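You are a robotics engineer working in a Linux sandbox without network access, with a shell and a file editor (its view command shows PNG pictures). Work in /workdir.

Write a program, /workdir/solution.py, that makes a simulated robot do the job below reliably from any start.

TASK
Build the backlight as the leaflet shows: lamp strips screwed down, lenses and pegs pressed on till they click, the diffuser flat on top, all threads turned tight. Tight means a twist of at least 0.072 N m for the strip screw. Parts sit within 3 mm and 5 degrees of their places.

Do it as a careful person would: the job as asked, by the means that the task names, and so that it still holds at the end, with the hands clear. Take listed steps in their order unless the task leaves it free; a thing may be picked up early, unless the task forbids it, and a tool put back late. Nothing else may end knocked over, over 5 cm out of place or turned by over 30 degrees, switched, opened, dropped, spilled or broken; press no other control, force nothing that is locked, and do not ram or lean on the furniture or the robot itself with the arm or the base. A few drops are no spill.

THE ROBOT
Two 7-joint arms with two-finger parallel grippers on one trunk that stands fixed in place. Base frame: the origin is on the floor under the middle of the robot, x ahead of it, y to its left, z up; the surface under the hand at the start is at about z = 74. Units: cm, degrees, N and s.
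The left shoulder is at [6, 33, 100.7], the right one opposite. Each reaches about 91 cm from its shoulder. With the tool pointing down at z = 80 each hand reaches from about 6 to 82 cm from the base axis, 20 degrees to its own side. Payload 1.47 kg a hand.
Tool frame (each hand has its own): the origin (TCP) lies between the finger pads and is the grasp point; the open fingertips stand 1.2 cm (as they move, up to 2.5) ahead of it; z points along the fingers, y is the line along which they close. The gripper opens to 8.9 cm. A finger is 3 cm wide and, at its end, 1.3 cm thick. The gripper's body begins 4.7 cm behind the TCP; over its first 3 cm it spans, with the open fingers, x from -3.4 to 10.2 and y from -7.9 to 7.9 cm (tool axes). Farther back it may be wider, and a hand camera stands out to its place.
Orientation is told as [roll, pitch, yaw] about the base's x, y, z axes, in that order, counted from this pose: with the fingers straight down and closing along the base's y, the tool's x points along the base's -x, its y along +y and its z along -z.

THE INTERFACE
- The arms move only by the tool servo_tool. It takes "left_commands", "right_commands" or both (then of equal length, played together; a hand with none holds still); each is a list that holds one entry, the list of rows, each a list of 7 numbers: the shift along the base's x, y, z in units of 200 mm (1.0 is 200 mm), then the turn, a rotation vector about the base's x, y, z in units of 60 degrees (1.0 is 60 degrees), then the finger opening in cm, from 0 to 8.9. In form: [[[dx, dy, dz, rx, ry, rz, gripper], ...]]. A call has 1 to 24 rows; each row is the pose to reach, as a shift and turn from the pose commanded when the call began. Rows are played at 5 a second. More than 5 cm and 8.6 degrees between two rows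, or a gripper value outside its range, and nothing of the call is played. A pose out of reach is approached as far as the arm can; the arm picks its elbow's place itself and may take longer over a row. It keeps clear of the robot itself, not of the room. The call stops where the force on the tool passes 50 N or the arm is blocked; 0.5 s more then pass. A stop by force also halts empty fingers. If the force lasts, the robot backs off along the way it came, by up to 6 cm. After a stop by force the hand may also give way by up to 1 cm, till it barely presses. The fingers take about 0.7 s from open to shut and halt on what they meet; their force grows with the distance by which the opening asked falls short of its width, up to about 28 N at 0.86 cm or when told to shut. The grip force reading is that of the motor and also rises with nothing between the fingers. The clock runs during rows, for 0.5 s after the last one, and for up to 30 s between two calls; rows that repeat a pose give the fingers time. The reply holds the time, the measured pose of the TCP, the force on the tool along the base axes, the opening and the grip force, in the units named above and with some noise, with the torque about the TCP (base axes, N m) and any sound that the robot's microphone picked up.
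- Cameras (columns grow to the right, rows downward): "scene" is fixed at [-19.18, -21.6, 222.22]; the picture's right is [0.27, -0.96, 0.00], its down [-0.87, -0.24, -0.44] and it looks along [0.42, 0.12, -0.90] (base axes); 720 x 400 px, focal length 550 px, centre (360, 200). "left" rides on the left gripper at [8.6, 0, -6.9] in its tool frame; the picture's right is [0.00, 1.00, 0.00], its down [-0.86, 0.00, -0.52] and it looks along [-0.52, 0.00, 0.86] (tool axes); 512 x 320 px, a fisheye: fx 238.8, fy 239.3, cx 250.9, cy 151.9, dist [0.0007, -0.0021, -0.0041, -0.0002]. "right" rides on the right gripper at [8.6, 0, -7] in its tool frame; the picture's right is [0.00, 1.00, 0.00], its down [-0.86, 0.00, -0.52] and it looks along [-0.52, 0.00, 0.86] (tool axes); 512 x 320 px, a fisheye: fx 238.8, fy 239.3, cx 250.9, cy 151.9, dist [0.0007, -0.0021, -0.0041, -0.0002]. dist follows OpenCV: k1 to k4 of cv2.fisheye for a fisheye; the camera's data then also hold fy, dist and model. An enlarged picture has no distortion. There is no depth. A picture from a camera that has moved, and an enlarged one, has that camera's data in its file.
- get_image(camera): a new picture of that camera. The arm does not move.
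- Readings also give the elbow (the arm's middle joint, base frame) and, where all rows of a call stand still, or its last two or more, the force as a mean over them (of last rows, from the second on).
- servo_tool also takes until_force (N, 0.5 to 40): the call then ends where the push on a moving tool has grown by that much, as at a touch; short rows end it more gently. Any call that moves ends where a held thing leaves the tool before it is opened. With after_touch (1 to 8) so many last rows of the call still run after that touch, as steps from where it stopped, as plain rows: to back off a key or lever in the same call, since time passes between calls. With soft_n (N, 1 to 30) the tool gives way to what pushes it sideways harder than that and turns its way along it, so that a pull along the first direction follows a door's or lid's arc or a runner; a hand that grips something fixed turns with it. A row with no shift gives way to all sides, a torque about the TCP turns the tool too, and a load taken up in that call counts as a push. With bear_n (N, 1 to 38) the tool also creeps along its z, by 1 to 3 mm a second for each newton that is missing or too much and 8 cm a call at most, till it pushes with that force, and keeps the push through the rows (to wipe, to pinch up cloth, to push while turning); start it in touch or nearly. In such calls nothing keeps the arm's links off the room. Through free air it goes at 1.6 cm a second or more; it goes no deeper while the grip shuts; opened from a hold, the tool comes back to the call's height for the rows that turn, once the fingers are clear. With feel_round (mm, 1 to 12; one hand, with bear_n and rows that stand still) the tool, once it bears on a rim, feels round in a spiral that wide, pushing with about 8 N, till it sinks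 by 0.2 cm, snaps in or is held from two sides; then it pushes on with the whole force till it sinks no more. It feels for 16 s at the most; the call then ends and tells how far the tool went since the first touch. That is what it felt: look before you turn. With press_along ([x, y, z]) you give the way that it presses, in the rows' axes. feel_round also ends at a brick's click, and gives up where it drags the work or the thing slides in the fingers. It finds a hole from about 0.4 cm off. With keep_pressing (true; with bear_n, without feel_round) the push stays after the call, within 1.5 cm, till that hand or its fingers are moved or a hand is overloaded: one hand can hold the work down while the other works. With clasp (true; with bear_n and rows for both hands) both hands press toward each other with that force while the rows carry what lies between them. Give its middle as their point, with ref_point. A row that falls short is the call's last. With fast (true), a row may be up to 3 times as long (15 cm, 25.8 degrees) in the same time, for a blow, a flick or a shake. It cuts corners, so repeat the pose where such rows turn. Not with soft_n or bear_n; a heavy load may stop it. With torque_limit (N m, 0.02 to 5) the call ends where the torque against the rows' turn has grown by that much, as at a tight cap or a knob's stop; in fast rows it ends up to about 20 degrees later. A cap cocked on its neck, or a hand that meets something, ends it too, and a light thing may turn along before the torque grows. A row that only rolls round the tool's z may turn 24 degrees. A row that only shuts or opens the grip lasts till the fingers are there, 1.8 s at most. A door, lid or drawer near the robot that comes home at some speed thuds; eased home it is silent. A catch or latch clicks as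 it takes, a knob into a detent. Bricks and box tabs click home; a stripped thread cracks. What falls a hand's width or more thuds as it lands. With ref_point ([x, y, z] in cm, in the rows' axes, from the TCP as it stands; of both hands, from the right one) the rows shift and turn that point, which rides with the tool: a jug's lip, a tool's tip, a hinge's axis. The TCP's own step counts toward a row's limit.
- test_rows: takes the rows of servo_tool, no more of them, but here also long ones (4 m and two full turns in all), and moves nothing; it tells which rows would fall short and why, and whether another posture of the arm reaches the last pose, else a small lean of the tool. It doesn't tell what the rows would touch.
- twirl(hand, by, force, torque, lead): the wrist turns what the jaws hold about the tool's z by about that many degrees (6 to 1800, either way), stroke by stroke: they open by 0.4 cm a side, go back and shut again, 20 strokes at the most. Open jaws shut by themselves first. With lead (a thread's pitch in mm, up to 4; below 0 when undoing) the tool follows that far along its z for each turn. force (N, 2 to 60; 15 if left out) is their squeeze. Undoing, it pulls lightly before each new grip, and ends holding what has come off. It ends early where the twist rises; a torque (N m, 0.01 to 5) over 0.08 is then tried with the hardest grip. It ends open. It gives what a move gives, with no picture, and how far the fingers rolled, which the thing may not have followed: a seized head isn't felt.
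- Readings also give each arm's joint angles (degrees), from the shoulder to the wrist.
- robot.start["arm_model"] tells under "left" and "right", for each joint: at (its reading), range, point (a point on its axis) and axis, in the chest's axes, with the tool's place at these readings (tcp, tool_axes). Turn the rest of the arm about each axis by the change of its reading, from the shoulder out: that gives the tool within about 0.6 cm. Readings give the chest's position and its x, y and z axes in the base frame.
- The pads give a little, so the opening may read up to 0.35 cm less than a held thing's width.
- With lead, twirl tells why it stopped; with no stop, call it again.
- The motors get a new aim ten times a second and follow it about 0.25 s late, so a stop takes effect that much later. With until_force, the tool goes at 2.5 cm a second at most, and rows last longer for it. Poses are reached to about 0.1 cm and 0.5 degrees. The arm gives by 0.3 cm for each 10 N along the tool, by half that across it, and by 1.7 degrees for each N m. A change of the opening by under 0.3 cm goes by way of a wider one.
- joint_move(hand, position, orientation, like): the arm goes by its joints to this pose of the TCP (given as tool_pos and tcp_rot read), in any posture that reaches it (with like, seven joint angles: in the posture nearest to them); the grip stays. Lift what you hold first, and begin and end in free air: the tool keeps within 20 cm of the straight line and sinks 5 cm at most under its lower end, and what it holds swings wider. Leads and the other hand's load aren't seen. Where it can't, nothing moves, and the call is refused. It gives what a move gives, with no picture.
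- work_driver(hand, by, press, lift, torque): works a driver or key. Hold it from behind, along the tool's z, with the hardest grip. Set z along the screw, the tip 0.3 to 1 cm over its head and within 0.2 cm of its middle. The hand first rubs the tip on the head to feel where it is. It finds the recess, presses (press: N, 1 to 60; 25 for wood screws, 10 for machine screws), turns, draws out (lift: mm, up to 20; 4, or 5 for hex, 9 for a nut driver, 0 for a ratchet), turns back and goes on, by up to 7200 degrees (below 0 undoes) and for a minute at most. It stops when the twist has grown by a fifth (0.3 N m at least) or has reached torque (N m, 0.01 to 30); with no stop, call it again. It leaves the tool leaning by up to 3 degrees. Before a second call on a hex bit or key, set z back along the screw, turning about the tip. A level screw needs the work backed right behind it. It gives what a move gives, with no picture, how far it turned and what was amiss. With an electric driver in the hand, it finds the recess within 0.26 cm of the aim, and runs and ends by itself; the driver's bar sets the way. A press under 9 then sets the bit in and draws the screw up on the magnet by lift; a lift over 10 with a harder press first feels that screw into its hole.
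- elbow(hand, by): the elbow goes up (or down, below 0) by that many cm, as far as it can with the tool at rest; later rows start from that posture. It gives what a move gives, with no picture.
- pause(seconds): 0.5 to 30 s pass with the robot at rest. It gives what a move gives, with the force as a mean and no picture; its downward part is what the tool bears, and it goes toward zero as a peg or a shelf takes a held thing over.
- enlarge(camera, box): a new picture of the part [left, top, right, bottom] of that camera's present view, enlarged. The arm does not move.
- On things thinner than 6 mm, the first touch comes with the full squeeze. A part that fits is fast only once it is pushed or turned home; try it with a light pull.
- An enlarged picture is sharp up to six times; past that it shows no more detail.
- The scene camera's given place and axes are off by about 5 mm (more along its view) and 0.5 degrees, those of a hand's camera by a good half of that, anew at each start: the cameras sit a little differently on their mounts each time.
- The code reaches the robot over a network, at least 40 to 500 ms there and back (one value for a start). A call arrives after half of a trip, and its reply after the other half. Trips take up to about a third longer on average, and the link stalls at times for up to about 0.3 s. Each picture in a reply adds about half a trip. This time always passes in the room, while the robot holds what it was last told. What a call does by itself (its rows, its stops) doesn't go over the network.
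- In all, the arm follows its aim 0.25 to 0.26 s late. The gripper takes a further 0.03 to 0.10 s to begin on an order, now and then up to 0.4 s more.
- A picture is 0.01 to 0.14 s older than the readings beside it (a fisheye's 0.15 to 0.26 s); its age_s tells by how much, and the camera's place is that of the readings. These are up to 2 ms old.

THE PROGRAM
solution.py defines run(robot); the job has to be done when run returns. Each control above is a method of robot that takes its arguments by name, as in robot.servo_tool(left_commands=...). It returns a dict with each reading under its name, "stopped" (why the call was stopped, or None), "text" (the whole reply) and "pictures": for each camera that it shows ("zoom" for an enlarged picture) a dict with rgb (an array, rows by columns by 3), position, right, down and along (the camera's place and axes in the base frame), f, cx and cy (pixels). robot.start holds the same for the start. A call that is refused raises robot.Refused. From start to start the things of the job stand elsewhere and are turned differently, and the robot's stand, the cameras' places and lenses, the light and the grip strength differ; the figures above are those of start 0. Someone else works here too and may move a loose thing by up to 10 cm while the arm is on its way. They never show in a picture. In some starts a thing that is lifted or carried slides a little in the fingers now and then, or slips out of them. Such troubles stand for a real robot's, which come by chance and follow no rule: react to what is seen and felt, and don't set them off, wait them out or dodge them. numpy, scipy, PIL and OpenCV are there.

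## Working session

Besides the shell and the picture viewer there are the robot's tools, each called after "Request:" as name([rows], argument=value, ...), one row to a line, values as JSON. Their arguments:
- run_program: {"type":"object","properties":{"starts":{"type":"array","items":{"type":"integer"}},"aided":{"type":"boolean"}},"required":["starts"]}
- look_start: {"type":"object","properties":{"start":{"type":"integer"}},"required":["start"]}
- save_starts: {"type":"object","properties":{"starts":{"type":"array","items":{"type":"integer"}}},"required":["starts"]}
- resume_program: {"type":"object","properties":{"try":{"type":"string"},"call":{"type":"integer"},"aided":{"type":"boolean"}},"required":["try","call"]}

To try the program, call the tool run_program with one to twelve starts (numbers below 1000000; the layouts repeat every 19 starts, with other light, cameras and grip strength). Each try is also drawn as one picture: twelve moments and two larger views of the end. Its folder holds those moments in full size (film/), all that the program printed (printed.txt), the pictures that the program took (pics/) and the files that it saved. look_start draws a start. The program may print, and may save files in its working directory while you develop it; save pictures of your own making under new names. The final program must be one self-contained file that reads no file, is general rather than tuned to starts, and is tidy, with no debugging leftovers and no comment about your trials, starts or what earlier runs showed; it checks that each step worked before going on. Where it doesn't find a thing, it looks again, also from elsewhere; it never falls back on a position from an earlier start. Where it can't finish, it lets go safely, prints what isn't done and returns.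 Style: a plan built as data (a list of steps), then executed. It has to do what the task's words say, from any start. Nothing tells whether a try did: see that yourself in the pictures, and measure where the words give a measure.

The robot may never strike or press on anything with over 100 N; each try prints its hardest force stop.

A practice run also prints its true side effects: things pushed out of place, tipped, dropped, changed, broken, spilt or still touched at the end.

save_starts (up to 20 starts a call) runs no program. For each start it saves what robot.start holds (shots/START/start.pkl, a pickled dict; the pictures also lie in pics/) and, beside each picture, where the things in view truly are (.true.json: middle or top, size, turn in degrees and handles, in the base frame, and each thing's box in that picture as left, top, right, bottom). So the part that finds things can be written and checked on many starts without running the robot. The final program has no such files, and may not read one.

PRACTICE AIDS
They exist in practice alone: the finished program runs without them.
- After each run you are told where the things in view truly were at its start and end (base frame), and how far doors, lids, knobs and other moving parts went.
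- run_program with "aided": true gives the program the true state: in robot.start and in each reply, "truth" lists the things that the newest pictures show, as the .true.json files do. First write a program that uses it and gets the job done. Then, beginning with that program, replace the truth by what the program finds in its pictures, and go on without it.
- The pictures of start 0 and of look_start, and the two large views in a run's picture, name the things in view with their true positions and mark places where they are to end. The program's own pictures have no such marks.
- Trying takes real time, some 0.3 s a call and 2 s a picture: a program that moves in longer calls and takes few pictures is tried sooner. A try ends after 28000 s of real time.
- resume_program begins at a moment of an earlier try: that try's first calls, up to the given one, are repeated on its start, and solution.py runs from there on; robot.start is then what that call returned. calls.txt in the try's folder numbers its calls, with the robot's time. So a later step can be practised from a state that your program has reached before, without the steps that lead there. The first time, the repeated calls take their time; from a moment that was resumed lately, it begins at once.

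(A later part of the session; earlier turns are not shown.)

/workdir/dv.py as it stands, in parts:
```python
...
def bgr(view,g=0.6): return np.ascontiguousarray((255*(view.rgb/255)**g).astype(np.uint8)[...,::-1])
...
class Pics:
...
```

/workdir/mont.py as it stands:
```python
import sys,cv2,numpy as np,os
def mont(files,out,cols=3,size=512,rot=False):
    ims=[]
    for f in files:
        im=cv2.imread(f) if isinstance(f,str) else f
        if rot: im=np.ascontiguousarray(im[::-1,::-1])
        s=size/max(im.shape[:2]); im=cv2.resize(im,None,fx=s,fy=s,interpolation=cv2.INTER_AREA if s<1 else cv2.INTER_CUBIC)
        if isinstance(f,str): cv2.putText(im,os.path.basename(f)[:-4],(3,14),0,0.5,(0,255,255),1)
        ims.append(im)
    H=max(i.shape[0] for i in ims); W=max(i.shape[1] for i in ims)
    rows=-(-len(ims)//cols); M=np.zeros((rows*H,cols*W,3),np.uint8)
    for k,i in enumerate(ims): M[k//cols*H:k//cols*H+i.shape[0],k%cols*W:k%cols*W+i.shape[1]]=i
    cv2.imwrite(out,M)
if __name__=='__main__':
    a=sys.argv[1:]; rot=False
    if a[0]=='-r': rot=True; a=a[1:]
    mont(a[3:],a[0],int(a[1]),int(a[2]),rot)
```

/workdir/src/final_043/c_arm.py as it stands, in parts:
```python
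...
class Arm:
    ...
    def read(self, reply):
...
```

```bash
cd /workdir; sed -n 331,640p src/final/f_steps.py
```

```text
    def put_driver_back(self):
        """Lays it where it was taken, and fetches it there if it lies elsewhere."""
        for _ in range(3):
            if DRIVER in (self.left.load, self.right.load):
                self.lay_driver()
            view, driver, at_home = self.see_driver()
            if at_home:
                return view, driver
            self.pick_driver(view, driver, self.arms, SIDE_HOLDS)
        raise Mishap("it does not stay in its place")

    def take_driver(self):
        """The left hand takes it up; the right one takes it over by its end."""
        self.pick_driver(*self.put_driver_back(), [self.left], SIDE_HOLDS[:1])
        self.pass_driver(self.right, END_HOLD)

    def find_bit(self):
        """Feels and sees where the screwdriver's tip is; gives its frame in the tool's."""
        arm = self.right
        tip = (arm.held @ DRIVER_TIP).at
        self.line_up(arm, lambda: downward(self.pan(Z * 3), arm.outward(self.pan.at)) @ Frame(-tip),
                     MIDDLE_HOLES, lambda: [0, 0, 0], 14)
        arm.shift(Z * -2, step=0.5, until_force=2) or arm.shift(Z * -2.5, step=0.15, until_force=2)
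        early = self.pan.local(arm.tool(tip))[2]
        tip, arm.held = tip + Z * early, arm.held.moved(Z * early)
        arm.shift(Z * 2.5)
        view = arm.zoom(arm.tool(tip - Z), 7)
        fits = [(bit, sight(view, bit, arm.tool @ Frame(tip), 4, 0.4)) for bit in BITS]
        fits = [(view.match(bit, frame), frame) for bit, frame in fits if frame]
        check(fits, "the screwdriver has slid in the fingers")
        tip = arm.tool.local(max(fits, key=lambda fit: fit[0])[1].at)
        log("   bit", np.array([fit[0] for fit in fits]))  #D
        log("   aim", tip, early)  #D
        return Frame(tip, turn(np.degrees(np.cross(Z, unit(tip)))))

    def tighten(self, lane):
        """Turns the screwdriver on the screw till the bit sits in the recess and the twist is up."""
        arm, head = self.right, SCREW.seat_z + SCREW.h[-1]
        if arm.load is not DRIVER:
            self.take_driver()
        for aside in 0 * X, *0.08 * heading(np.arange(9) * 137):
            bit = self.find_bit()
            over = self.pan([0, lane, head + 0.6]) + aside
            start = downward(over, arm.outward(over) + 65) @ bit.inverse()
            arm.move(start.moved(Z), start, step=1.5, rest=3)
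            arm.point(bit.at, over)
            arm.shift(Z * -1.2, step=0.15, until_force=2)
            log("   touched", self.pan.local(arm.tool(bit.at)))  #D
            resists = arm.revolve(arm.tool(bit.at), -132, 6, bear_n=8, torque_limit=TIGHT)
            depth = head - self.pan.local(arm.tool(bit.at))[2]
            log("   stroke", wrap(start.yaw - arm.tool.yaw), resists, "depth", depth, self.pan.local(arm.tool(bit.at)), np.array(arm.force))  #D
            arm.revolve(arm.tool(bit.at), 3, 3)
            if resists:  # a screw that is tight resists again at once
                resists = arm.revolve(arm.tool(bit.at), -24, 6, bear_n=8, torque_limit=TIGHT)
                log("   again", wrap(start.yaw - arm.tool.yaw), resists)  #D
                arm.revolve(arm.tool(bit.at), 3, 3)
            arm.shift(Z, step=0.25)
            arm.shift(Z * 2)
            dev_tight(self, arm, over)  #D
            if resists and 0.22 < depth < 0.55:
                return
        raise Mishap("it does not get tight")

    # The diffuser

    def seat(self):
        """The diffuser's frame when it lies on the pan, with its near edge at the right."""
        return self.pan @ Frame(Z * (PAN_RIM + DIFFUSER_THICKNESS), turn(Z * 180))

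    def swing_out(self):
        """Takes the right hand to where it changes between pointing down and lying flat."""
        self.right.travel(downward(self.right.shoulder + [29, -25, 0], -190), 0, OPEN)

    def pick_diffuser(self, plate):
        """Hooks a finger under the near edge, raises that a little, and shuts the hand on it."""
        arm = self.use(self.right)
        self.swing_out()
        before = under(plate @ Frame(X * -3.5), HOOK_SLOPE, OPEN)
        arm.move(before.moved(Z * 8))
        near = sight(arm.zoom(plate(X * -6), 30), DIFFUSER, plate, 3, 0.5)
        check(near and apart(near.at, plate.at) < 0.7, "it was moved while the hand came")
        hooked = under(plate.moved(Z * -0.3), HOOK_SLOPE, OPEN)
        check(not arm.move(before, hooked, step=1.5, until_force=6), "the finger met something under it")
        arm.move(*[under(raised(plate, angle, 13.5), slope - angle, OPEN)
                   for angle, slope in np.linspace((1, HOOK_SLOPE), (5, GRIP_SLOPE), 5)],
                 step=1.2, swing=4, rest=0)
        reach = tip_length(0) - tip_length(OPEN)  # the fingers get longer as they shut
        arm.servo([arm.pose_of(back(arm.tool, reach * share)) for share in (0.6, 1)], [OPEN, 0])
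        arm.grasp(DIFFUSER, arm.tool @ PINCHED, DIFFUSER_THICKNESS)
        return arm

    def see_held_diffuser(self):
        """The left camera tells how the plate has sagged and slid in the right hand."""
        arm = self.right
        view = self.left.zoom(self.pan([-1, 0, PAN_RIM]), 50)
        guesses = [raised(arm.tool @ arm.held, sag, -DIFFUSER_HALF[0]) for sag in (0, 4, 8)]
        fits = [sight(view, DIFFUSER, guess, 12, 0.2, spun(-16, 16.1, 2)) for guess in guesses]
        fits = [refine([view], DIFFUSER, fit, (X, Y, Z), (X, Y, Z)) for fit in fits if fit]
        plate = max(fits, key=lambda fit: view.match(DIFFUSER, fit), default=None)
        note("held plate", [view], DIFFUSER, plate, arm.tool @ arm.held)  #D
        check(plate and view.match(DIFFUSER, plate) > 0.5, "it is not seen in the hand")
        arm.held = arm.tool.inverse() @ plate
        return plate

    def lower_diffuser(self):
        """With the far edge on the pan: opens the hand, lowers the near edge and slips out."""
        arm, seat = self.right, self.seat()
        plate, hinge = arm.tool @ PINCHED, seat @ Frame(X * DIFFUSER_HALF[0])
        grips = np.linspace(DIFFUSER_THICKNESS, OPEN, 14).tolist()
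        arm.load, arm.grip = None, OPEN
        arm.servo([arm.pose_of(under(plate, 0, grip)) for grip in grips[1:] + [OPEN]], grips)
        fall = np.degrees(np.arcsin(seat.local((plate @ EDGE).at)[2] / (2 * DIFFUSER_HALF[0]))) - 5
        arm.move(*[under(hinge @ Frame(axes=turn(Y * -angle)) @ hinge.inverse() @ plate, slope, OPEN)
                   for angle, slope in np.linspace((0, 0), (fall, fall + SLIDE_SLOPE - plate.tilt), 9)],
                 step=1.2, swing=5)
        away = -seat.axes[:, 0]
        arm.shift(2.6 * away - Z, step=0.5, until_force=5)
        arm.shift(2 * away + Z, step=1)
        self.leave_diffuser()

    def leave_diffuser(self):
        self.right.shift(Z * 10)
        self.swing_out()
        self.right.park()

    def find_diffuser(self, first):
        """Its frame, the way round that is nearest to the seat's; it may lie a little aslant."""
        plate = self.locate(DIFFUSER, spun(-30, 150, 2), first, 3.3)
        if apart(plate.at, self.active.tool(self.active.eye.camera.at)) > 5:
            self.look_down(plate.at, 37)
        view = self.active.zoom(plate.at, 46)
        fits = [refine([view], DIFFUSER, plate, shifts, turns, (3.0, 1.5))
                for shifts, turns in (((X, Y), [Z]), ((X, Y, Z), (X, Y, Z)))]
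        plate = fits[int(view.match(DIFFUSER, fits[1]) > view.match(DIFFUSER, fits[0]) + 0.05)]
        note("plate", [view], DIFFUSER, plate)  #D
        return plate

    def carry_diffuser(self, short):
        """Swings the held plate over the pan, till its far edge hangs over that of `short`."""
        arm = self.right
        start = arm.tool @ arm.held @ Frame(X * -2)
        goal = raised(short, SET_SLOPE, DIFFUSER_HALF[0])
        swing = Rotation.from_matrix(goal.axes @ start.axes.T).as_rotvec(degrees=True)
        way = [start.moved(share * (goal.at - start.at) + Z * 8, share * swing)
               for share in np.linspace(0, 1, 10)]
        arm.move(*[frame @ arm.held.inverse() for frame in way], step=2, swing=4)

    def lay_diffuser(self):
        plate = self.find_diffuser(self.pan([33, 2, 0]))
        if apart(plate.at, self.pan.at) < 22:  # it has slipped onto the pan
            return
        arm = self.pick_diffuser(plate)
        self.active = self.left
        self.find_pan()
        self.left.peer(self.pan([-8, 0, PAN_RIM]), 40)
        short = self.seat() @ Frame(X * -0.6)
        self.carry_diffuser(short)
        for height in 2.0, 1.3:
            goal = raised(short, self.see_held_diffuser().tilt, DIFFUSER_HALF[0])
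            arm.move(goal.moved(Z * height) @ arm.held.inverse(), step=1, swing=2)
        arm.settle(goal.moved(Z * 1.3) @ arm.held.inverse())
        arm.shift(Z * -1.6, step=0.3)
        arm.shift(short.axes[:, 0] * 0.7, step=0.1, until_force=2)
        self.lower_diffuser()

    def give_up_diffuser(self):
        """Lays the held plate on the pan by touch alone."""
        arm, seat = self.right, self.seat()
        if apart(arm.tool(arm.held.at), seat.at) > 8:
            self.carry_diffuser(seat)
        low = raised(seat, SET_SLOPE, DIFFUSER_HALF[0]) @ arm.held.inverse()
        arm.move(low.moved(Z * 4), low.moved(Z), step=1, swing=2, until_force=4)
        self.lower_diffuser()

    def nudge_diffuser(self, plate):
        """Pushes the plate's edge in where it is farthest out, by 6 cm at most."""
        seat, (length, width) = self.seat(), DIFFUSER_HALF
        plate = Frame([*plate.at[:2], seat.at[2]], turn(Z * plate.yaw))
        spots = [Frame(axes=turn(Z * 90 * side)) @ Frame([out, share * (half - 5), 0])
                 for side, (out, half) in enumerate([(length, width), (width, length)] * 2)
                 for share in (-1, 0, 1)]
        excess, edge = max(((-(plate @ spot).local(seat(spot.at))[0], plate @ spot) for spot in spots
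                            if self.arm_for(plate(spot.at)).margin(plate(spot.at)) > 0),
                           key=lambda push: push[0])
        way = edge(np.outer([0.8, -min(excess + 0.2, 6)], X) + X * FINGER_HALF_WIDTH)
        beside_pan = (abs(self.pan.local(way)[:, :2]) - PAN_HALF).max(axis=1).min() > 2.5
        arm = self.use(self.arm_for(*way))
        tool = downward(way[0] + Z * (tip_length(0) - (0.8 if beside_pan else 0.05)),
                        wrap(2 * edge.yaw, 2 * arm.outward(edge.at)) / 2)
        arm.travel(back(tool, HOVER), self.clear_height, 0)
        if self.reach_in(arm, tool) < 0.3 + 0.3 * beside_pan:
            arm.shift(way[1] - way[0], step=0.3, until_force=3.5)
            arm.shift(edge.axes[:, 0] * 0.5)
        log("   nudged", plate.local(edge.at), excess, beside_pan, edge.local(arm.tool.at))  #D
        arm.shift(Z * 4)

    def clasp(self, middle, moves):
        """The hands press toward each other and shift and turn what is between them."""
        rows = [[x / 20, y / 20, z / 20, 0, 0, yaw / 60, CLASP_OPENING] for x, y, z, yaw in moves]
        reply = self.robot.servo_tool(
            left_commands=[rows], right_commands=[rows], bear_n=9, clasp=True,
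            ref_point=(middle - self.right.tool.at).tolist())
        for arm in self.arms:
            arm.read(reply)
            arm.say("clasp")  #D

    def lift_diffuser_in(self, plate):
        """Takes the plate by its ends, between both hands, over the guides; tells if they reach."""
        seat, tools = self.seat(), []
        for arm in self.arms:
            end = plate(X * arm.sign * (DIFFUSER_HALF[0] + FINGER_HALF_WIDTH + 0.6))
            end[2] = seat.at[2] - 0.6 + tip_length(CLASP_OPENING)
            tools.append(downward(end, wrap(2 * plate.yaw, 2 * arm.outward(end)) / 2))
        if min(arm.margin(tool.at) for arm, tool in zip(self.arms, tools)) < 1:
            return False
        self.active = None
        for arm, tool in zip(self.arms, tools):
            arm.travel(tool.moved(Z * HOVER), self.clear_height, CLASP_OPENING)
        free = all(self.reach_in(arm, tool, relief=0.03) < 0.55 for arm, tool in zip(self.arms, tools))
        if free:
            self.clasp(plate.at, np.zeros((8, 4)))
            middle = (self.left.tool.at + self.right.tool.at) / 2
            up, across = np.array([0, 0, 1.5, 0]), np.r_[(seat.at - middle)[:2], 0, seat.yaw - plate.yaw]
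            self.clasp(middle, [*np.zeros((3, 4)), *np.linspace(0, up, 4)[1:],
                                *np.linspace(up, up + across, 15)[1:], up + across,
                                *np.linspace(up + across, across + up / 3, 4)[1:]])
        for arm in self.arms:
            arm.shift(unit((arm.tool.at - self.other(arm).tool.at) * [1, 1, 0]) * 0.5, until_force=4)
        for arm in self.arms:
            arm.shift(Z * 5)
        return free

    def feel_diffuser(self, plate, rub):
        """Tells by a touch whether it lies flat; if not, `rub` drags it home with a wiggle."""
        seat = self.seat()
        arm = self.use(self.arm_for(plate.at, seat.at))
        tool = downward(np.r_[plate.at[:2], seat.at[2] + tip_length(0)], arm.outward(seat.at))
        arm.travel(back(tool, 2), self.clear_height, 0)
        arm.shift(Z * -2.5, step=0.15, until_force=2)
        height, offset = arm.tool.at[2] - tool.at[2], seat.local(tool.at) * [1, 1, 0]
        flat = abs(height) < 0.17 and np.linalg.norm(offset) < 1.2
        log("   seat", offset, plate.yaw - seat.yaw, height)  #D
        if rub and not flat:
            way = [offset * X * share + 0.45 * Y * np.sin(k * np.pi / 2)
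                   for k, share in enumerate(np.linspace(1, -0.15, 21))]
            way += [0.02 * k * heading(50 * k) for k in range(20, -1, -1)]
            arm.move(*[arm.tool.moved(seat.axes @ (spot - offset)) for spot in way],
                     step=0.4, bear_n=3)
        arm.shift(Z * 5)
        return flat

    def seat_diffuser(self):
        """Looks and feels whether the plate lies flat between the guides; works it in till it does."""
        plate, rub = self.seat(), False
        for _ in range(8):
            plate = self.find_diffuser(plate.at)
            near = apart(plate.at, self.pan.at) < 1.5 and abs(plate.yaw - self.seat().yaw) < 4
            rub = near and not rub
            if near and self.feel_diffuser(plate, rub):
                return
            if not rub and not self.lift_diffuser_in(plate):
                self.nudge_diffuser(plate)
        raise Mishap("it does not drop between the guides")

    def book(self, shape, place):
        self.fitted.append((shape, place))
        self.wanted[shape] -= 1

    def let_go(self):
        """Takes the hands up and puts down what they still hold."""
        if self.right.load is DIFFUSER:
            self.give_up_diffuser()
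        elif lies_flat(self.right.pose):
            self.right.move(back(self.right.tool, 5), step=1.0)
            self.leave_diffuser()
        for arm in self.right, self.left:
            if arm is self.active or self.active is None:
                with suppress(Mishap):
                    if arm.move(back(arm.tool, 3), step=1.0, until_force=5):
                        arm.release(min(OPEN, arm.opening + PLAY))
                        arm.move(back(arm.tool, 3), step=1.0, until_force=15)
        for arm in self.arms:
            if arm.load is STRIP:
                self.bridge_strip(self.use(arm))
            elif arm.load is DRIVER:
                self.lay_driver()
            elif arm.load:
                self.set_down(self.use(arm))

    def recover(self):
        """After a mishap: hands free, and a fresh look round where it happened."""
        self.trouble = (self.active or self.left).tool.at
        self.let_go()
        if any(self.wanted.values()):
            self.find_pan()
        if not self.wanted[STRIP] and any(self.wanted.values()):
            self.scan(self.trouble)

    def withdraw(self):
        with suppress(Mishap):
            self.let_go()
        for arm in self.arms:
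            with suppress(Mishap):
                arm.park()
```

```bash
cd /workdir; cat lg.sh; for s in 97 107; do echo "=== $s"; grep -n "MISHAP\|RECOVER" runs/044_start$s/out.txt | head -4; done; n=$(grep -n "MISHAP" runs/044_start97/out.txt | head -1 | cut -d: -f1); W=260 ./lg.sh 044_start97 $((n-22)) $((n+6))
```

```text
#!/bin/bash
# lg.sh RUN from to
sed -n "${2:-1},${3:-9999}p" /workdir/runs/$1/out.txt | sed -e 's/, /,/g' -e "s/'until_force'/uf/; s/'torque_limit'/tq/; s/'bear_n'/bn/; s/^   //; s/\.0\b//g" | cut -c1-${W:-190}
=== 97
400:!! MISHAP press a lens on the fingers did not shut on the thing as they should 
640:!! MISHAP press a peg in the right arm fell short 
644:!! RECOVER the right arm fell short 
647:!! MISHAP press a peg in the right arm fell short 
=== 107
602:!! MISHAP lay the diffuser on top the right arm fell short 
604:!! RECOVER the right arm fell short 
607:!! MISHAP lay the diffuser on top the right arm fell short 
609:!! RECOVER the right arm fell short 
grasp left move yaw 120 lean -30 at [-1.52,-0,2.32] play 0.4 cost 13.64 crowd 10.43 refused 1
sight lens [108] [0.85] [48.15,19.67,74.74] y0 t0 d [0.11,-0.12,0]
   fits [(0,0.8),(4,0.83),(180,0.58)]
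hover lens [103,108] [0.96,0.64] [48,19.88,75.18] y0 t0 d [-0.04,0.09,0.44]
> l {uf: 4} [48.25,19.29,79.14,0.3,-30,119.8] F [-0.1,-0.3,-0.1] w 2.13 
settled 1 [-0.02,-0.02,-0.02,-0.3,0,0.2]
> l {uf: 3} [48.02,19.83,78.32,-0.2,-29.9,120.5] F [-0.5,0,0.1] w 2.13 STOP
blocked [0.01,0.01,0.45] 75.36
REFUSED left [48.77,18.46,80.96,-0.3,-29.8,119.9] [-111.3,-38.5,131.2,107,10,70.4,135.3] [47.99,19.95,77.94,-0,-30,-80] left hand would fall short: row 12,13,14,15,16,17,18 (row 12: joint 7 at its end (1 is at the shoulder); short by 0 cm and 65 degrees; anoth
REFUSED left [48.77,18.46,80.96,-0.3,-29.8,119.9] [-111.3,-38.5,131.2,107,10,70.4,135.3] [47.87,20.23,77.96,-0,-38,-70] left hand would fall short: row 12,13,14,15,16,17,18,19,20,21 (row 12: joint 7 at its end (1 is at the shoulder); short by 0.2 cm and 73 deg
REFUSED left [48.77,18.46,80.96,-0.3,-29.8,119.9] [-111.3,-38.5,131.2,107,10,70.4,135.3] [48.01,19.86,77.99,0,-30,-70] left hand would fall short: row 12,13,14,15,16,17,18 (row 12: joint 7 at its end (1 is at the shoulder); short by 0.2 cm and 75 degrees; anot
REFUSED left [48.77,18.46,80.96,-0.3,-29.8,119.9] [-111.3,-38.5,131.2,107,10,70.4,135.3] [48,19.78,78.04,0,-30,-90] left hand would fall short: row 12,13,14,15,16,17,18 (row 12: joint 7 at its end (1 is at the shoulder); short by 0.1 cm and 54 degrees; another
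REFUSED left [48.77,18.46,80.96,-0.3,-29.8,119.9] [-111.3,-38.5,131.2,107,10,70.4,135.3] [47.95,20.17,78.02,0,-38,-80] left hand would fall short: row 12,13,14,15,16,17,18,19,20,21 (row 12: joint 7 at its end (1 is at the shoulder); short by 0.2 cm and 64 degr
grasp left move yaw -60 lean -46 at [-1.32,0,2.42] play 0.4 cost 10.47 crowd 6.86 refused 6
sight lens [109] [0.94] [48.08,19.73,75.18] y0 t0 d [0.08,-0.15,0]
   fits [(0,0.87),(2,0.87),(180,0.84)]
hover lens [103,109] [0.95,0.8] [48,19.87,75.66] y0 t0 d [-0,-0.01,0.48]
> l {uf: 4} [46.98,21.59,79.34,-0.4,-45.9,-59.7] F [0.5,0.5,0.6] w 2.13 
settled 5 [0.01,-0.03,0.07,0.3,0,-0.2]
> l {uf: 3} [47.57,20.67,78.34,0.4,-45.7,-60.2] F [0.1,-0.3,-0.8] w 2.13 
settled 5 [-0.04,0.01,0.03,0.1,-0.1,-0.1]
grasp 0.47 [1.76] [-1.31,0,2.37]
!! MISHAP press a lens on the fingers did not shut on the thing as they should 
> l {uf: 5} [46.42,22.45,80.39,-0.1,-45.9,-59.9] F [0.8,0.5,0.3] w 2.81 
locate PAN [110] [0.84] [39.41,-15.65,74.88] y-95.5 t0
sight PAN_MARKS [111] [0.92] [39.39,-15.66,74.88] y-95.5 t0 d [-0.02,-0,0]
scan lens [112] [0.89] [48.1,19.67,74.74] y0 t0
scan lens [112] [0.65] [43.51,18.52,76.28] y-89.8 t90
scan lens [112] [0.57] [46.4,18.51,76.28] y-88.9 t90
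```

```bash
cd /workdir; n=$(grep -n "MISHAP" runs/044_start107/out.txt | head -1 | cut -d: -f1); W=330 ./lg.sh 044_start107 $((n-12)) $((n+6)); cat src/final/z_dev.py
```

```text
settled 5 [-0,0.02,-0.07,0.1,0.2,0.25]
> r {uf: 3} [38.02,-28.24,78.12,-0.1,-0.2,88.7] F [-0.3,-0.3,-0.8] w 1.28 STOP
touch [0.01,-0.04,0.5]
> r {bn: 8} [38.01,-28.22,77.82,0,-0.2,88.8] F [-2.7,-0.8,6.4] w 1.28 
pressed [0,-0.02,0.2]
> r {bn: 13} [38.03,-28.22,77.59,0.1,-0.2,88.7] F [-6.2,-1.1,13.9] w 1.28  heard: snap
pressed [0.02,-0.02,-0.03]
-- done; call 854 t 1521.2 rt 1832
== lay the diffuser on top ()
locate DIFFUSER [149] [0.96] [38,-46.99,77.33] y0.3 t0
plate DIFFUSER [150] [0.95] [38,-47,77.33] y0.3 t0
SHORT [24.2,-53.62,91.4,-47.4,-12.6,-225.6] [20.28,-51.85,88.4,-63.79,-17.18,-238.72] [-175.5,46.8,103,144.7,-1.4,72.7,175] ['right hand out of reach,approached as far as the arm can: row 13 (row 13: joint 1,7 at its end (1 is at the shoulder); short by 0.7 cm and 3 degrees)']
!! MISHAP lay the diffuser on top the right arm fell short 
SHORT [22.26,-56.87,95.82,-47.3,-13.1,-225.2] [22.12,-56.77,104.74,-47.2,-12.6,-225.6] [-175.3,45.9,104.4,134.9,-0.1,82.7,175.4] ['right hand out of reach,approached as far as the arm can: row 1 (row 1: joint 1,7 at its end (1 is at the shoulder); short by 2.3 cm and 0 degrees)']
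!! RECOVER the right arm fell short 
== lay the diffuser on top ()
SHORT [22.3,-57.01,96.74,-47.3,-13.1,-225.1] [38.21,-21.39,101.53,-11.82,-17.52,-124.86] [-175.4,45.8,105.2,133.9,0.6,83.8,175.9] ['right hand out of reach,approached as far as the arm can: row 1 (row 1: joint 1,7 at its end (1 is at the shoulder); short by 2 cm and 0 degrees)']
!! MISHAP lay the diffuser on top the right arm fell short 
SHORT [20.34,-60.48,106.72,-47.6,-13.2,-224.8] [20.18,-60.25,110.09,-47.4,-13.2,-225.1] [-175.1,39,108.2,115.7,7.9,100.2,175.7] ['right hand out of reach,approached as far as the arm can: row 3 (row 3: joint 1,7 at its end (1 is at the shoulder); short by 3.4 cm and 0 degrees)']

# ======== dev hooks
import pickle, time, os, traceback
T0=time.time(); OUT=open('out.txt','w',buffering=1); REC=None
def _r(x):
    if isinstance(x,(np.ndarray,float,np.floating)): return np.round(np.asarray(x,float),2).tolist()
    return x
def log(*a): print(*[_r(x) for x in a],file=OUT)
class Recorder:
    def __init__(s,robot):
        global REC; REC=s
        s.r=robot; s.start=robot.start; s.Refused=robot.Refused; s.n=0; s.t=0; s.truth={}; s.last=[]; s.f=open('pics.pkl','wb'); s.k=0
    def __getattr__(s,name):
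        def call(**kw):
            s.n+=1
            r=getattr(s.r,name)(**kw); s.t=r.get('time',s.t)
            for k,p in r.get('pictures',{}).items():
                if name in('enlarge','get_image'):
                    s.k+=1; p['id']=s.k; p['truth']=r.get('truth') or []
                    q=dict(p); q['rgb']=cv2.imencode('.jpg',p['rgb'],[1,97])[1]; q['side']=kw['camera']; q['fix']=FIXES.get(kw['camera'],lambda:0)()
                    pickle.dump(q,s.f); s.f.flush()
                    for t in p['truth']: s.truth[t['name'],tuple(np.round(t['centre'],0))]=t
            return r
        return call
FIXES={}
def name_of(shape): return getattr(shape,'name',None) or [k for k,v in globals().items() if v is shape][0]
TRUE={'lens':'lamp lens','peg':'support peg','screw':'strip screw','STRIP':'lamp strip','PAN':'backlight pan','PAN_MARKS':'backlight pan','DIFFUSER':'diffuser plate'}
def note(tag,views,shape,frame,expected=None):
    n=name_of(shape); ids=[v.picture.get('id') for v in views]
    if frame is None: return log('  ',tag,n,ids,'NONE')
    with open('fits.pkl','ab') as f: pickle.dump((tag,n,ids,frame.at,frame.axes),f)
    tt=[t for t in views[-1].picture.get('truth',[]) if t['name']==TRUE.get(n) and apart(t['centre'],frame.at)<3]
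    t=min(tt,key=lambda t:apart(t['centre'],frame.at)) if tt else None
    sc=[round(float(shape.likeness(v,frame) if hasattr(shape,'likeness') else v.match(shape,frame)),2) for v in views]
    log('  ',tag,n,ids,sc,frame.at,'y%.1f t%.0f'%(frame.yaw,frame.tilt),*(['d',frame.at-expected.at] if expected else []),*(['TRUE',t['centre'][:2],t['foot_top_z'],t['yaw'],t['tilt']] if t else []))
def _say(s,o):
    extra=[l for l in s.reply['text'].split('\n') if not l.startswith(('left','right','chest','time')) and 'asked' not in l]
    log('   >',s.side[0],o,s.pose,'F',np.array(s.reply[s.side+'_contact_force']),'w',s.opening,'STOP' if s.reply['stopped'] else '',*[e[:300] for e in extra])
Arm.say=_say
def report(job):
    for shape in SCREW,LENS,PEG:
        n=name_of(shape); T=[t for t in REC.truth.values() if t['name']==TRUE[n]]
        S=sorted((s for s in job.sightings if s.shape is shape),key=lambda s:-s.likeness)
        log('  seen',n,' '.join('%.2f%s%s'%(s.likeness,'L'*int(s.frame.tilt>40),'*' if any(apart(s.frame.at,t['centre'])<1.2 for t in T) else '(%.0f,%.0f)'%tuple(s.frame.at[:2])) for s in S[:job.wanted[shape]+6]))
        log('    true',[(*t['centre'][:2],t['foot_top_z'][0],t['tilt']) for t in T])
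def state(job,plan):
    if not job.mat: return {}
    f=lambda F:(F.at.tolist(),F.axes.tolist())
    return dict(left=len(plan),table=float(job.table),pan=f(job.pan),fix=[a.fix.tolist() for a in job.arms],active=(job.active or job.left).side,
      fitted=[(name_of(s),list(map(float,p))) for s,p in job.fitted],sightings=[(name_of(s.shape),f(s.frame),float(s.likeness)) for s in job.sightings],surveys=job.surveys,mat=f(job.mat),cradle=job.cradle and f(job.cradle),loads=[a.load and (name_of(a.load),f(a.held)) for a in job.arms],grips=[float(a.grip) for a in job.arms])
def checkpoint(job,plan):
    log('-- done; call',REC.n,'t',REC.t,'rt',round(time.time()-T0))
    with open('states.txt','a') as f: f.write(repr((REC.n,state(job,plan)))+'\n')
def dev_plan(job,plan):
    for a in job.arms: FIXES[a.side]=lambda a=a:a.fix.copy()
    if 'STATE' in globals():
        S=STATE; sh=lambda n:globals()[n.upper()]; F=lambda f:Frame(f[0],np.array(f[1]))
        job.table=S['table']; job.pan=F(S['pan']); job.active=getattr(job,S['active']); job.surveys=S['surveys']
        for a,x,g in zip(job.arms,S['fix'],S['grips']): a.fix=np.array(x); a.grip=g
        job.mat=F(S['mat']); job.cradle=S['cradle'] and F(S['cradle'])
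        for a,l in zip(job.arms,S['loads']):
            if l: a.load,a.held=sh(l[0]),F(l[1])
        for n,p in S['fitted']: job.book(sh(n),p)
        job.sightings=[Sighting(sh(n),F(f),l) for n,f,l in S['sightings']]
        plan=plan[len(plan)-S['left']:]
    return dev_filter(job,plan) if 'dev_filter' in globals() else plan
def dev_tight(job,arm,hole): pass
_run=run
def run(robot):
    try: _run(robot)
    except Exception: log(traceback.format_exc()); print("CRASH")
```

```bash
cd /workdir; W=330 ./lg.sh 044_start97 618 645; grep -c . runs/044_start107/out.txt; grep -n "elbow" runs/044_start107/out.txt | tail -4 | cut -c1-200;  grep -n "elbow" runs/044_start97/out.txt | tail -4 | cut -c1-200; python3 - <<E
import pickle
s=pickle.load(open('/workdir/shots/0/start.pkl','rb'))
am=s['arm_model']
import pprint
pprint.pprint(am['right'],width=200)
E
```

```text
> l {uf: 3} [57.76,23.78,77.25,-0,-0.1,-0.1] F [-0.1,0,0.2] w 2.12 
settled 3 [-0.01,0.02,0.06,0,0.1,0.1]
grasp 1.3 [1.3] [-0.32,-0,2.19]
> l {uf: 4.5} [57.83,24.07,80.28,0.2,0.2,-0.1] F [1,-0.2,0.2] w 1.3 
sight HOLE [151] [0.99] [40.53,-3.2,74.88] y-95.5 t0 d [-0.14,-0.05,0]
sight peg [152] [0.56] [40.66,-3.26,79.05] y-95.1 t0 d [-0.04,0.02,0]
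held peg [152] [0.56] [40.66,-3.26,79.05] y-95.1 t0 d [-0.04,0.02,0]
> l {uf: 3} [40.5,-3.52,78.44,-0.1,-0.1,-95.7] F [0,-0.3,0.6] w 1.3 
settled 3 [0.01,-0.01,-0.01,0.1,0.1,0.16]
> l {uf: 3} [40.54,-3.51,78.03,0,-0.1,-95.7] F [-0.4,-0.4,0.2] w 1.3 STOP
touch [0,0.02,0.51]
> l {bn: 8} [40.53,-3.55,77.82,0,0.3,-95.5] F [-2.1,4.5,8.3] w 1.3 
pressed [-0.01,-0.02,0.3]
> l {bn: 13} [40.55,-3.56,77.54,0.1,0.4,-95.5] F [-4.1,6.5,12.8] w 1.3  heard: snap
pressed [0.01,-0.03,0.02]
-- done; call 939 t 1649.7 rt 2020
== press a peg in ((-4.5,0),)
identify peg [153] [0.75] [22.21,21.85,75.08] y0 t0
REFUSED right [27.21,18.78,89.37,-0.2,-19,148.6] [32.2,23.6,33,105.1,7.9,53.4,-90.5] [21.61,21.85,77.33,0,0,180] right hand would fall short: row 7,8,9,10 (row 7: the arm would meet the other arm; short by 1.5 cm and 7 degrees; another posture of the arm reaches the last pose)
REFUSED right [27.21,18.78,89.37,-0.2,-19,148.6] [32.2,23.6,33,105.1,7.9,53.4,-90.5] [21.32,22.01,77.33,0,0,170] right hand would fall short: row 6,7,8,9,10,11,12,13,14,15 (row 6: the arm would meet the other arm; short by 0.5 cm and 2 degrees; another posture of the arm reaches the last pose)
grasp right fit yaw -170 lean 0 at [-0.9,-0,2.25] play 0.8 cost 0.32 crowd 0 refused 2
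SHORT [21.19,21.63,85.4,-0.1,-0.5,189.7] [21.32,21.69,80.83,0,0,190] [45.5,29.6,33.5,101.7,-19,54.6,-103] ['right hand out of reach,approached as far as the arm can: row 10 (row 10: the arm would meet the other arm; short by 1.2 cm and 0 degrees)']
!! MISHAP press a peg in the right arm fell short 
> r {uf: 5} [21.25,21.68,86.13,-0.1,-0.5,189.7] F [-0.1,0.2,0.2] w 2.05 
SHORT [21.25,21.68,86.13,-0.1,-0.5,189.7] [21.22,21.63,88.4,-0.1,-0.5,189.7] [45.3,29.1,33.8,101.2,-18.5,55.5,-103.2] ['right hand out of reach,approached as far as the arm can: row 2 (row 2: the arm would meet the other arm; short by 1.1 cm and 0 degrees)']
SHORT [21.27,21.65,86.12,-0.1,-0.5,189.7] [44.28,-18.7,101.55,0,-19,147.52] [45.3,29.1,33.8,101.3,-18.5,55.5,-103.3] ['right hand out of reach,approached as far as the arm can: row 1 (row 1: the arm would meet the other arm; short by 2.9 cm and 0 degrees)']
!! RECOVER the right arm fell short 
== press a peg in ((-4.5,0),)
665
576:   elbow right [-106.3, -31.0, 123.3, 121.2, 36.5, 46.5, 84.2] [-142.2, -18.5, 161.6, 123.1, 9.1, 39.3, 103.2]
612:   elbow right [-145.2, 39.3, 125.1, 124.5, -35.7, 100.3, 167.6] [-171.2, 24.7, 141.5, 126.1, -24.2, 91.1, 154.2]
626:   elbow right [-145.5, 38.3, 125.4, 124.3, -35.2, 99.9, 166.5] [-173.0, 23.9, 143.1, 126.0, -23.6, 90.7, 152.8]
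664:   elbow right [-120.7, -47.5, 59.9, 125.4, 39.6, 84.7, 114.8] [-67.6, -19.4, 23.9, 128.3, 8.2, 69.6, 142.2]
253:   elbow left [-138.7, 67.7, 128.0, 132.2, -47.6, 99.8, 47.6] [-173.0, 39.6, 140.9, 135.9, -24.0, 78.0, 22.9]
304:   elbow left [-112.1, -26.0, 115.3, 131.7, 35.7, 42.5, 67.4] [-128.0, -16.7, 131.7, 132.8, 20.2, 37.7, 78.4]
361:   elbow left [-90.9, -30.4, 106.5, 133.5, 42.6, 45.7, -84.7] [-131.8, -10.2, 148.1, 136.1, 9.1, 35.6, -60.7]
569:   elbow right [-2.3, 26.2, 50.7, 107.0, -44.0, 64.4, 114.6] [33.3, 17.9, 9.0, 108.6, -26.3, 56.1, 103.6]
{'at': [25.38, 5.74, 12.34, 105.28, -1.31, 69.12, -141.87],
 'axis': [[0.0, 0.0, 1.0], [-0.4286, 0.9035, 0.0], [0.0903, 0.0429, 0.995], [-0.6109, 0.7914, 0.0214], [0.735, 0.5769, -0.3565], [-0.6174, 0.7866, 0.0], [0.0, 0.0, -1.0]],
 'point': [[6.0, -33.0, 0.0], [6.0, -33.0, 0.0], [8.65, -31.74, 29.15], [12.78, -28.54, 28.64], [40.23, -7.22, 23.67], [40.23, -7.22, 23.67], [46.21, -2.53, 13.97]],
 'range': [[-175.0, 175.0], [-116.0, 118.0], [-175.0, 175.0], [-3.0, 181.0], [-175.0, 175.0], [-95.0, 178.0], [-175.0, 175.0]],
 'slides': [False, False, False, False, False, False, False],
 'tcp': [46.21, -2.53, -1.01],
 'tool_axes': [[-1.0, 0.0, 0.0], [0.0, 1.0, 0.0], [0.0, 0.0, -1.0]]}
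```

```bash
cd /workdir; grep -n "MISHAP\|RECOVER\|sight PAN_MARKS" runs/044_start103/out.txt | cut -c1-150 | head -40
```

```text
3:   sight PAN_MARKS [4] [0.68] [37.53, -20.3, 74.88] y-89.8 t0 d [-1.29, 1.53, 0.0]
53:   sight PAN_MARKS [26] [0.87] [37.31, -20.99, 74.91] y-89.9 t0 d [0.01, 0.01, 0.0]
81:   sight PAN_MARKS [33] [0.8] [37.3, -21.01, 74.91] y-90.0 t0 d [0.0, 0.02, 0.0]
157:   sight PAN_MARKS [75] [0.96] [37.11, -20.85, 74.91] y-89.9 t0 d [0.0, 0.0, 0.0]
193:   sight PAN_MARKS [77] [0.95] [37.06, -20.85, 74.91] y-90.0 t0 d [0.01, 0.01, 0.0]
357:!! MISHAP press a lens on the fingers did not shut on the thing as they should 
360:   sight PAN_MARKS [102] [0.93] [37.03, -20.9, 74.91] y-90.3 t0 d [-0.01, 0.03, 0.0]
391:!! MISHAP press a lens on the fingers did not shut on the thing as they should 
394:   sight PAN_MARKS [113] [0.92] [37.03, -20.88, 74.91] y-90.3 t0 d [-0.05, 0.01, 0.0]
414:!! MISHAP press a lens on the fingers did not shut on the thing as they should 
417:   sight PAN_MARKS [121] [0.92] [37.04, -20.9, 74.91] y-90.3 t0 d [-0.05, -0.01, 0.0]
435:!! MISHAP press a lens on the fingers did not shut on the thing as they should 
438:   sight PAN_MARKS [130] [0.92] [37.03, -20.88, 74.91] y-90.3 t0 d [-0.03, -0.02, 0.0]
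453:!! MISHAP press a lens on the fingers did not shut on the thing as they should 
456:   sight PAN_MARKS [138] [0.92] [37.01, -20.91, 74.91] y-90.3 t0 d [-0.0, 0.01, 0.0]
479:!! MISHAP press a lens on the left hand lost what it held 
487:   sight PAN_MARKS [149] [0.88] [42.8, -46.42, 74.91] y-77.9 t0 d [-0.03, 0.03, 0.0]
554:!! MISHAP press a lens on the fingers could not get round it 
557:   sight PAN_MARKS [175] [0.9] [42.81, -46.46, 74.91] y-78.0 t0 d [-0.01, 0.03, 0.0]
619:!! MISHAP press a lens on the fingers did not shut on the thing as they should 
623:   sight PAN_MARKS [197] [0.89] [42.78, -46.48, 74.91] y-77.9 t0 d [-0.03, 0.02, 0.0]
643:!! MISHAP press a lens on the right hand lost what it held 
646:   sight PAN_MARKS [207] [0.91] [41.63, -50.64, 74.91] y-74.8 t0 d [-0.02, 0.01, 0.0]
709:!! MISHAP press a lens on the fingers could not get round it 
712:   sight PAN_MARKS [229] [0.88] [41.61, -50.68, 74.91] y-74.7 t0 d [-0.01, 0.03, 0.0]
```

```bash
cd /workdir; grep -n "MISHAP\|RECOVER\|sight PAN_MARKS" runs/044_start113/out.txt | cut -c1-150 | head -30
```

```text
3:   sight PAN_MARKS [4] [0.97] [42.25, -6.09, 74.88] y-89.9 t0 d [0.01, -0.0, 0.0]
35:   sight PAN_MARKS [22] [0.85] [42.35, -5.91, 74.89] y-89.8 t0 d [0.0, 0.01, 0.0]
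62:   sight PAN_MARKS [29] [0.8] [42.34, -5.92, 74.89] y-89.8 t0 d [0.01, 0.02, 0.0]
287:   sight PAN_MARKS [126] [0.6] [39.75, -7.26, 74.89] y-86.5 t0 d [0.06, -0.08, 0.0]
293:!! MISHAP start a screw by hand the right hand lost what it held 
297:   sight PAN_MARKS [130] [0.66] [39.84, -7.32, 74.89] y-86.9 t0 d [0.14, -0.04, 0.0]
337:!! MISHAP start a screw by hand the left arm is held up 
342:   sight PAN_MARKS [143] [0.65] [39.89, -7.26, 74.89] y-86.6 t0 d [0.03, 0.12, 0.0]
375:!! MISHAP start a screw by hand the left arm is held up 
380:   sight PAN_MARKS [153] [0.62] [39.94, -7.35, 74.89] y-86.6 t0 d [0.02, 0.12, 0.0]
400:!! MISHAP start a screw by hand the left arm is held up 
405:   sight PAN_MARKS [163] [0.61] [39.94, -7.39, 74.89] y-86.5 t0 d [0.01, 0.13, 0.0]
425:!! MISHAP start a screw by hand the left arm is held up 
430:   sight PAN_MARKS [173] [0.65] [39.92, -7.44, 74.89] y-86.4 t0 d [0.02, 0.15, 0.0]
449:!! MISHAP start a screw by hand the left arm is held up 
454:   sight PAN_MARKS [183] [0.62] [39.88, -7.52, 74.89] y-86.2 t0 d [0.02, 0.12, 0.0]
474:!! MISHAP start a screw by hand the left arm is held up 
479:   sight PAN_MARKS [193] [0.64] [39.95, -7.53, 74.89] y-86.2 t0 d [0.04, 0.09, 0.0]
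516:!! MISHAP start a screw by hand the left arm is held up 
521:   sight PAN_MARKS [205] [0.65] [40.08, -7.57, 74.89] y-86.3 t0 d [0.03, 0.15, 0.0]
542:!! MISHAP start a screw by hand the left arm is held up 
547:   sight PAN_MARKS [215] [0.64] [40.14, -7.61, 74.89] y-86.3 t0 d [0.02, 0.11, 0.0]
619:!! MISHAP start a screw by hand the right hand lost what it held 
622:   sight PAN_MARKS [230] [0.36] [39.69, -8.55, 74.89] y-81.0 t0 d [-0.42, -0.05, 0.0]
```

```bash
cd /workdir; W=150 ./lg.sh 044_start103 335 392 | grep -v settled; echo ...; W=150 ./lg.sh 044_start103 457 487 | grep -v settled
```

```text
> l {uf: 3} [39.99,8.9,77.18,-0.1,0.1,-180.1] F [-0.1,-0.2,0.5] w 2.5 
grasp 1.81 [1.76] [-0.87,0,2.41]
> l {uf: 4.5} [39.9,8.84,80.16,0.2,-0,-179.7] F [0,1.1,0.5] w 1.81 
sight LED [97] [0.99] [41.53,-17.38,75.37] y-90 t0 d [0,-0.05,0]
sight lens [98] [0.73] [41.52,-17.2,79.23] y89.7 t0 d [-0.03,0.01,0]
held lens [98] [0.73] [41.52,-17.2,79.23] y89.7 t0 d [-0.03,0.01,0]
> l {uf: 3} [41.5,-18.27,78.38,-0.2,0,-90.1] F [-0.8,-0.1,-0.5] w 1.81 
> l {uf: 3} [41.56,-18.27,77.85,0.4,0.2,-90] F [-1.2,1.3,0.1] w 1.81 STOP heard: snap
touch [-0,-0.02,-0.01]
-- done; call 560 t 994.2 rt 1189
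== press a lens on ((-3.6,-4.5),)
identify lens [99] [0.97] [26.44,3.23,75.05] y0 t0
grasp left fit yaw -160 lean 0 at [0,0,2.42] play 0.8 cost 0.02 crowd 0 refused 0
sight lens [100] [0.83] [26.26,3.16,75.05] y0 t0 d [-0.19,-0.07,0]
   fits [(0,0.92),(0,0.92),(180,0.71)]
hover lens [99,100] [0.97,0.87] [26.44,3.22,74.77] y0 t0 d [-0.01,-0.01,-0.28]
> l {uf: 4} [26.45,3.12,78.71,0,0.2,-159.8] F [0,0.4,-0.8] w 2.55 
> l {uf: 3} [26.37,3.19,77.25,-0.2,-0.1,-159.9] F [0.2,0.8,-0.1] w 2.55 STOP
grasp 1.42 [1.76] [-0.1,-0,2.59]
!! MISHAP press a lens on the fingers did not shut on the thing as they should 
> l {uf: 5} [26.35,3.18,80.36,-0.2,-0.1,-159.9] F [-0.1,0,-0.1] w 2.74 
locate PAN [101] [0.81] [37.04,-20.94,74.91] y-90.4 t0
sight PAN_MARKS [102] [0.93] [37.03,-20.9,74.91] y-90.3 t0 d [-0.01,0.03,0]
scan lens [103] [0.62] [24.03,1.98,75.71] y-179.6 t90
scan lens [103] [0.62] [24.03,3.71,75.71] y-177 t90
scan lens [103] [0.7] [26.63,-4.98,78.11] y178.5 t90
scan lens [104] [0.62] [24.03,10.48,75.71] y176.5 t90
scan lens [104] [0.61] [24.03,15.3,75.71] y176.1 t90
scan lens [104] [0.62] [24.02,13.1,75.71] y177 t90
scan lens [105] [0.72] [27.41,-10.18,75.79] y0.1 t90
scan lens [105] [0.72] [27.42,-8.34,75.79] y0.3 t90
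scan lens [105] [0.73] [27.44,-6.1,75.79] y0.1 t90
scan lens [106] [0.98] [26.47,3.3,74.77] y0 t0
scan lens [106] [0.75] [32.35,16.42,76.51] y-4.4 t90
== press a lens on ((-3.6,-4.5),)
identify lens [107] [0.8] [32.6,16.78,76.51] y0.7 t90
grasp left hand over yaw -179.34 lean 0 at [-1.67,0,2.08] play 0.8 cost -0.27 crowd 0 refused 0
sight lens [108] [0.23] [32.4,16.83,76.51] y0.7 t90 d [-0.2,0.05,0]
identify lens [109] [0.78] [32.81,16.78,76.51] y0.9 t90
grasp left hand over yaw 0.87 lean 0 at [-1.67,0,2.08] play 0.8 cost -0.13 crowd 0 refused 0
elbow left [-33.1,-25.3,66.7,154.8,36.7,41.8,3.4] [-21.8,-18.6,54.6,156,25.6,37.7,11.6]
sight lens [110] [0.31] [34.1,16.83,76.51] y0.9 t90 d [1.29,0.05,0]
   fits [(90,0.58),(91,0.54),(90,0.6),(89,0.55)]
hover lens [109,110] [0.84,0.35] [32.74,16.71,75.04] y0.4 t90 d [-0.07,-0.07,-1.47]
grasp left move yaw -44.6 lean 0 at [-1.2,0.02,2.18] play 0.8 cost 8.25 crowd 4.84 refused 0
sight lens [111] [0.42] [32.77,16.6,75.04] y0.4 t90 d [0.03,-0.11,0]
   fits [(90,0.6),(90,0.49),(90,0.6),(87,0.59)]
hover lens [109,111] [0.84,0.36] [32.74,16.69,74.93] y-0.2 t90 d [-0,-0.02,-0.11]
> l {uf: 4} [33.64,15.76,78.6,-0.4,-0.1,-44.6] F [0.4,-0.5,-0.1] w 2.53 
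> l {uf: 3} [33.62,15.89,77.09,0.1,0,-44.6] F [-0.2,-0.4,-0.1] w 2.53 
grasp 1.24 [1.76,1.76,2.16] [-1.19,0,2.16]
!! MISHAP press a lens on the fingers did not shut on the thing as they should 
> l {uf: 5} [33.61,15.96,80.1,0.1,0,-44.8] F [-0.1,0.9,0.3] w 3.21 
...
scan lens [139] [0.62] [27.96,-0.08,74.91] y-83.7 t90
scan lens [139] [0.69] [27.76,-3.19,78.11] y-84.1 t90
scan lens [139] [0.62] [25.97,1.2,75.31] y-171.4 t90
scan lens [139] [0.6] [25.64,3.68,75.31] y-174.9 t90
scan lens [140] [0.58] [23.84,16.97,74.91] y175.7 t90
scan lens [141] [0.67] [28.85,-8.76,75.79] y0.7 t90
scan lens [141] [0.58] [35.16,-3.22,78.11] y-116.1 t90
scan lens [141] [0.56] [28.59,-6.36,75.79] y0.3 t90
scan lens [142] [0.99] [28.25,2.83,74.77] y0 t0
== press a lens on ((-3.6,-4.5),)
identify lens [143] [0.72] [32.01,21.45,76.51] y7.6 t90
grasp left move yaw -82.44 lean 0 at [0.6,0.09,2.18] play 0.8 cost 2.75 crowd 0 refused 0
sight lens [144] [0.59] [32.09,20.75,76.51] y7.6 t90 d [0.07,-0.7,0]
   fits [(90,0.6),(94,0.7),(90,0.58),(91,0.69)]
hover lens [143,144] [0.79,0.54] [32.04,21.45,75.33] y-171.2 t94 d [0.03,0.01,-1.18]
> l {uf: 4} [32.03,22,78.96,0,-0.2,-82.5] F [0.9,-0.8,-0.8] w 1.65 
> l {uf: 3} [32.08,22.13,77.48,-0.4,0.1,-82.4] F [0.4,0,-0.1] w 1.65 
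grasp 0.82 [0.86,1.76,1.26] [0.64,0,2.16]
> l {uf: 4.5} [32.06,22.04,80.52,0.2,0.2,-82.6] F [-0.2,0.2,-2.4] w 0.82 
> l {} [35.81,-8.43,82.07,-0.3,0.2,-9.1] F [0,-1.4,0.4] w 0 STOP stopped in row 14 (left hand): the held thing left the tool; the commanded pose is no
!! MISHAP press a lens on the left hand lost what it held 
> l {uf: 5} [35.97,-8.14,85.08,-0.2,0.1,-8.9] F [-0.2,-0.6,0.1] w 0 
elbow left [-63.3,-40.1,108,114.5,45.2,60.2,14.2] [-87.1,-20.6,138.4,116.9,18.3,48.8,32]
locate PAN [145] NONE
locate PAN [146] NONE
elbow left [-144.2,62.6,128.6,134.2,-44.2,94.3,43.8] [-173.6,39.9,141.8,137.1,-24.1,77.3,22.9]
locate PAN [147] NONE
locate PAN [148] [0.84] [42.83,-46.45,74.91] y-78 t0
sight PAN_MARKS [149] [0.88] [42.8,-46.42,74.91] y-77.9 t0 d [-0.03,0.03,0]
```

```bash
cd /workdir; W=150 ./lg.sh 044_start113 64 130 | grep -v "settled\|^scan"
```

```text
strip ends [0.03,0.01]
-- done; call 82 t 184.1 rt 233
== start a screw by hand (4.5,)
  seen screw 0.79(61,-1)
 true []
  seen lens 0.98(31,22) 0.97(60,13) 0.97(59,9) 0.97(28,21) 0.97(34,40) 0.96(57,3) 0.94(28,8) 0.93(28,2)
 true []
  seen peg 0.92(62,23) 0.91(58,-4) 0.90(63,16) 0.81(62,35) 0.50(47,-20)
 true []
elbow right [-3.6,24.2,44,110,-42,43.4,64.4] [3.1,21.8,36.2,110.5,-37.2,41.3,61.5]
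identify screw [62] [0.78] [61.13,-0.47,74.84] y0 t0
grasp right fit yaw 160 lean 0 at [0,0,2.28] play 0.8 cost 0.18 crowd 0 refused 0
elbow right [3.1,21.8,36.2,110.5,-37.2,41.3,61.5] [23.1,18.3,13.9,111.5,-25.5,37.5,54.1]
elbow right [2.3,50.9,40.8,80.6,-35.4,61.6,-110.2] [25.6,43,6.6,82,-5.4,55.4,-126.3]
sight screw [63] [0.79] [61.13,-0.57,74.84] y0 t0 d [0,-0.1,0]
   fits [(0,0.84),(2,0.77),(180,0.52)]
hover screw [62,63] [0.89,0.78] [61.13,-0.57,74.84] y0 t0 d [0,-0.09,0]
> r {uf: 4} [61.16,-0.57,78.56,0.1,0,160.3] F [0.2,0.3,0.1] w 1.68 
> r {uf: 3} [61.19,-0.48,77.07,0.1,0,159.8] F [0.4,0.3,0] w 1.68 
grasp 0.86 [0.88] [-0.03,0,2.27]
> r {uf: 4.5} [61.11,-0.65,80.18,0,0,160.3] F [-0.1,1.1,0.8] w 0.86 
sight HOLE [64] [0.84] [46.83,-5.91,75.09] y-89.8 t0 d [-0.01,0,0]
sight screw [65] [0.81] [46.84,-5.78,79.02] y8.5 t0 d [0.09,-0.04,0]
held screw [65] [0.81] [46.84,-5.78,79.02] y8.5 t0 d [0.09,-0.04,0]
> r {uf: 3} [46.73,-5.82,78.41,-0.2,0.2,168.3] F [0.1,-0.1,0.6] w 0.86 
> r {uf: 3} [46.72,-5.93,77.92,0.2,-0.2,168.5] F [-0.8,0,1] w 0.86 STOP
touch [0.01,-0.07,0.38]
> r {bn: 4} [46.94,-5.86,77.89,0.1,0.1,35.1] F [-4.2,1.3,5] w 0.86 
> r {bn: 4} [46.94,-5.98,77.86,0.3,0,-111.5] F [-1.1,4.5,4.7] w 0.86 
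pull -0.3 [46.88,-6.16,77.85]
pull -6.6 [46.83,-6.15,77.93]
-- done; call 154 t 292.2 rt 401
== start a screw by hand (-4.5,)
```

```bash
cd /workdir; cat dv.py; python3 - <<E
exec(open('dv.py').read())
P=Pics('044_start103')
import cv2,numpy as np
ims=[cv2.resize(bgr(P[i]),(400,400)) for i in (99,100,107,143,144,145)]
cv2.imwrite('/tmp/a.png',np.vstack([np.hstack(ims[:3]),np.hstack(ims[3:])]))
E
```

```text
import sys,pickle,glob,time,os; sys.path.insert(0,'/workdir')
for _f in sorted(glob.glob('/workdir/src/final/[a-f]_*.py')): exec(compile(open(_f).read(),_f,'exec'))
from mont import mont
def log(*a): pass
def note(*a): pass
def bgr(view,g=0.6): return np.ascontiguousarray((255*(view.rgb/255)**g).astype(np.uint8)[...,::-1])
def draw(view,shape,frame,im=None,col=(0,0,255),g=0.6):
    im=bgr(view,g) if im is None else im
    P,_=shape.edges(frame.local(view.camera.at))
    for u,v in view.project(frame(P)):
        if abs(u)<2000 and abs(v)<2000: cv2.circle(im,(int(u*16),int(v*16)),18,col,-1,cv2.LINE_AA,4)
    return im
def loadall(f):
    out=[]
    if not os.path.exists(f): return out
    with open(f,'rb') as h:
        while True:
            try: out.append(pickle.load(h))
            except Exception: return out
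def rundir(run): return glob.glob(f'/workdir/runs/{run}')[0] if '_' in run else run
class Pics:
    def __init__(s,run): s.d={p['id']:p for p in loadall(rundir(run)+'/pics.pkl')}; s.fits=loadall(rundir(run)+'/fits.pkl')
    def __getitem__(s,i):
        p=dict(s.d[i]); p['rgb']=cv2.imdecode(p['rgb'],1); return View(p,p['fix'] if np.ndim(p['fix']) else np.zeros(6))
def shape_of(n): return Drawing(circles=[(*h,.25) for h in PAN_HOLES]) if n=='PAN_MARKS' else globals()[n.upper()]
```

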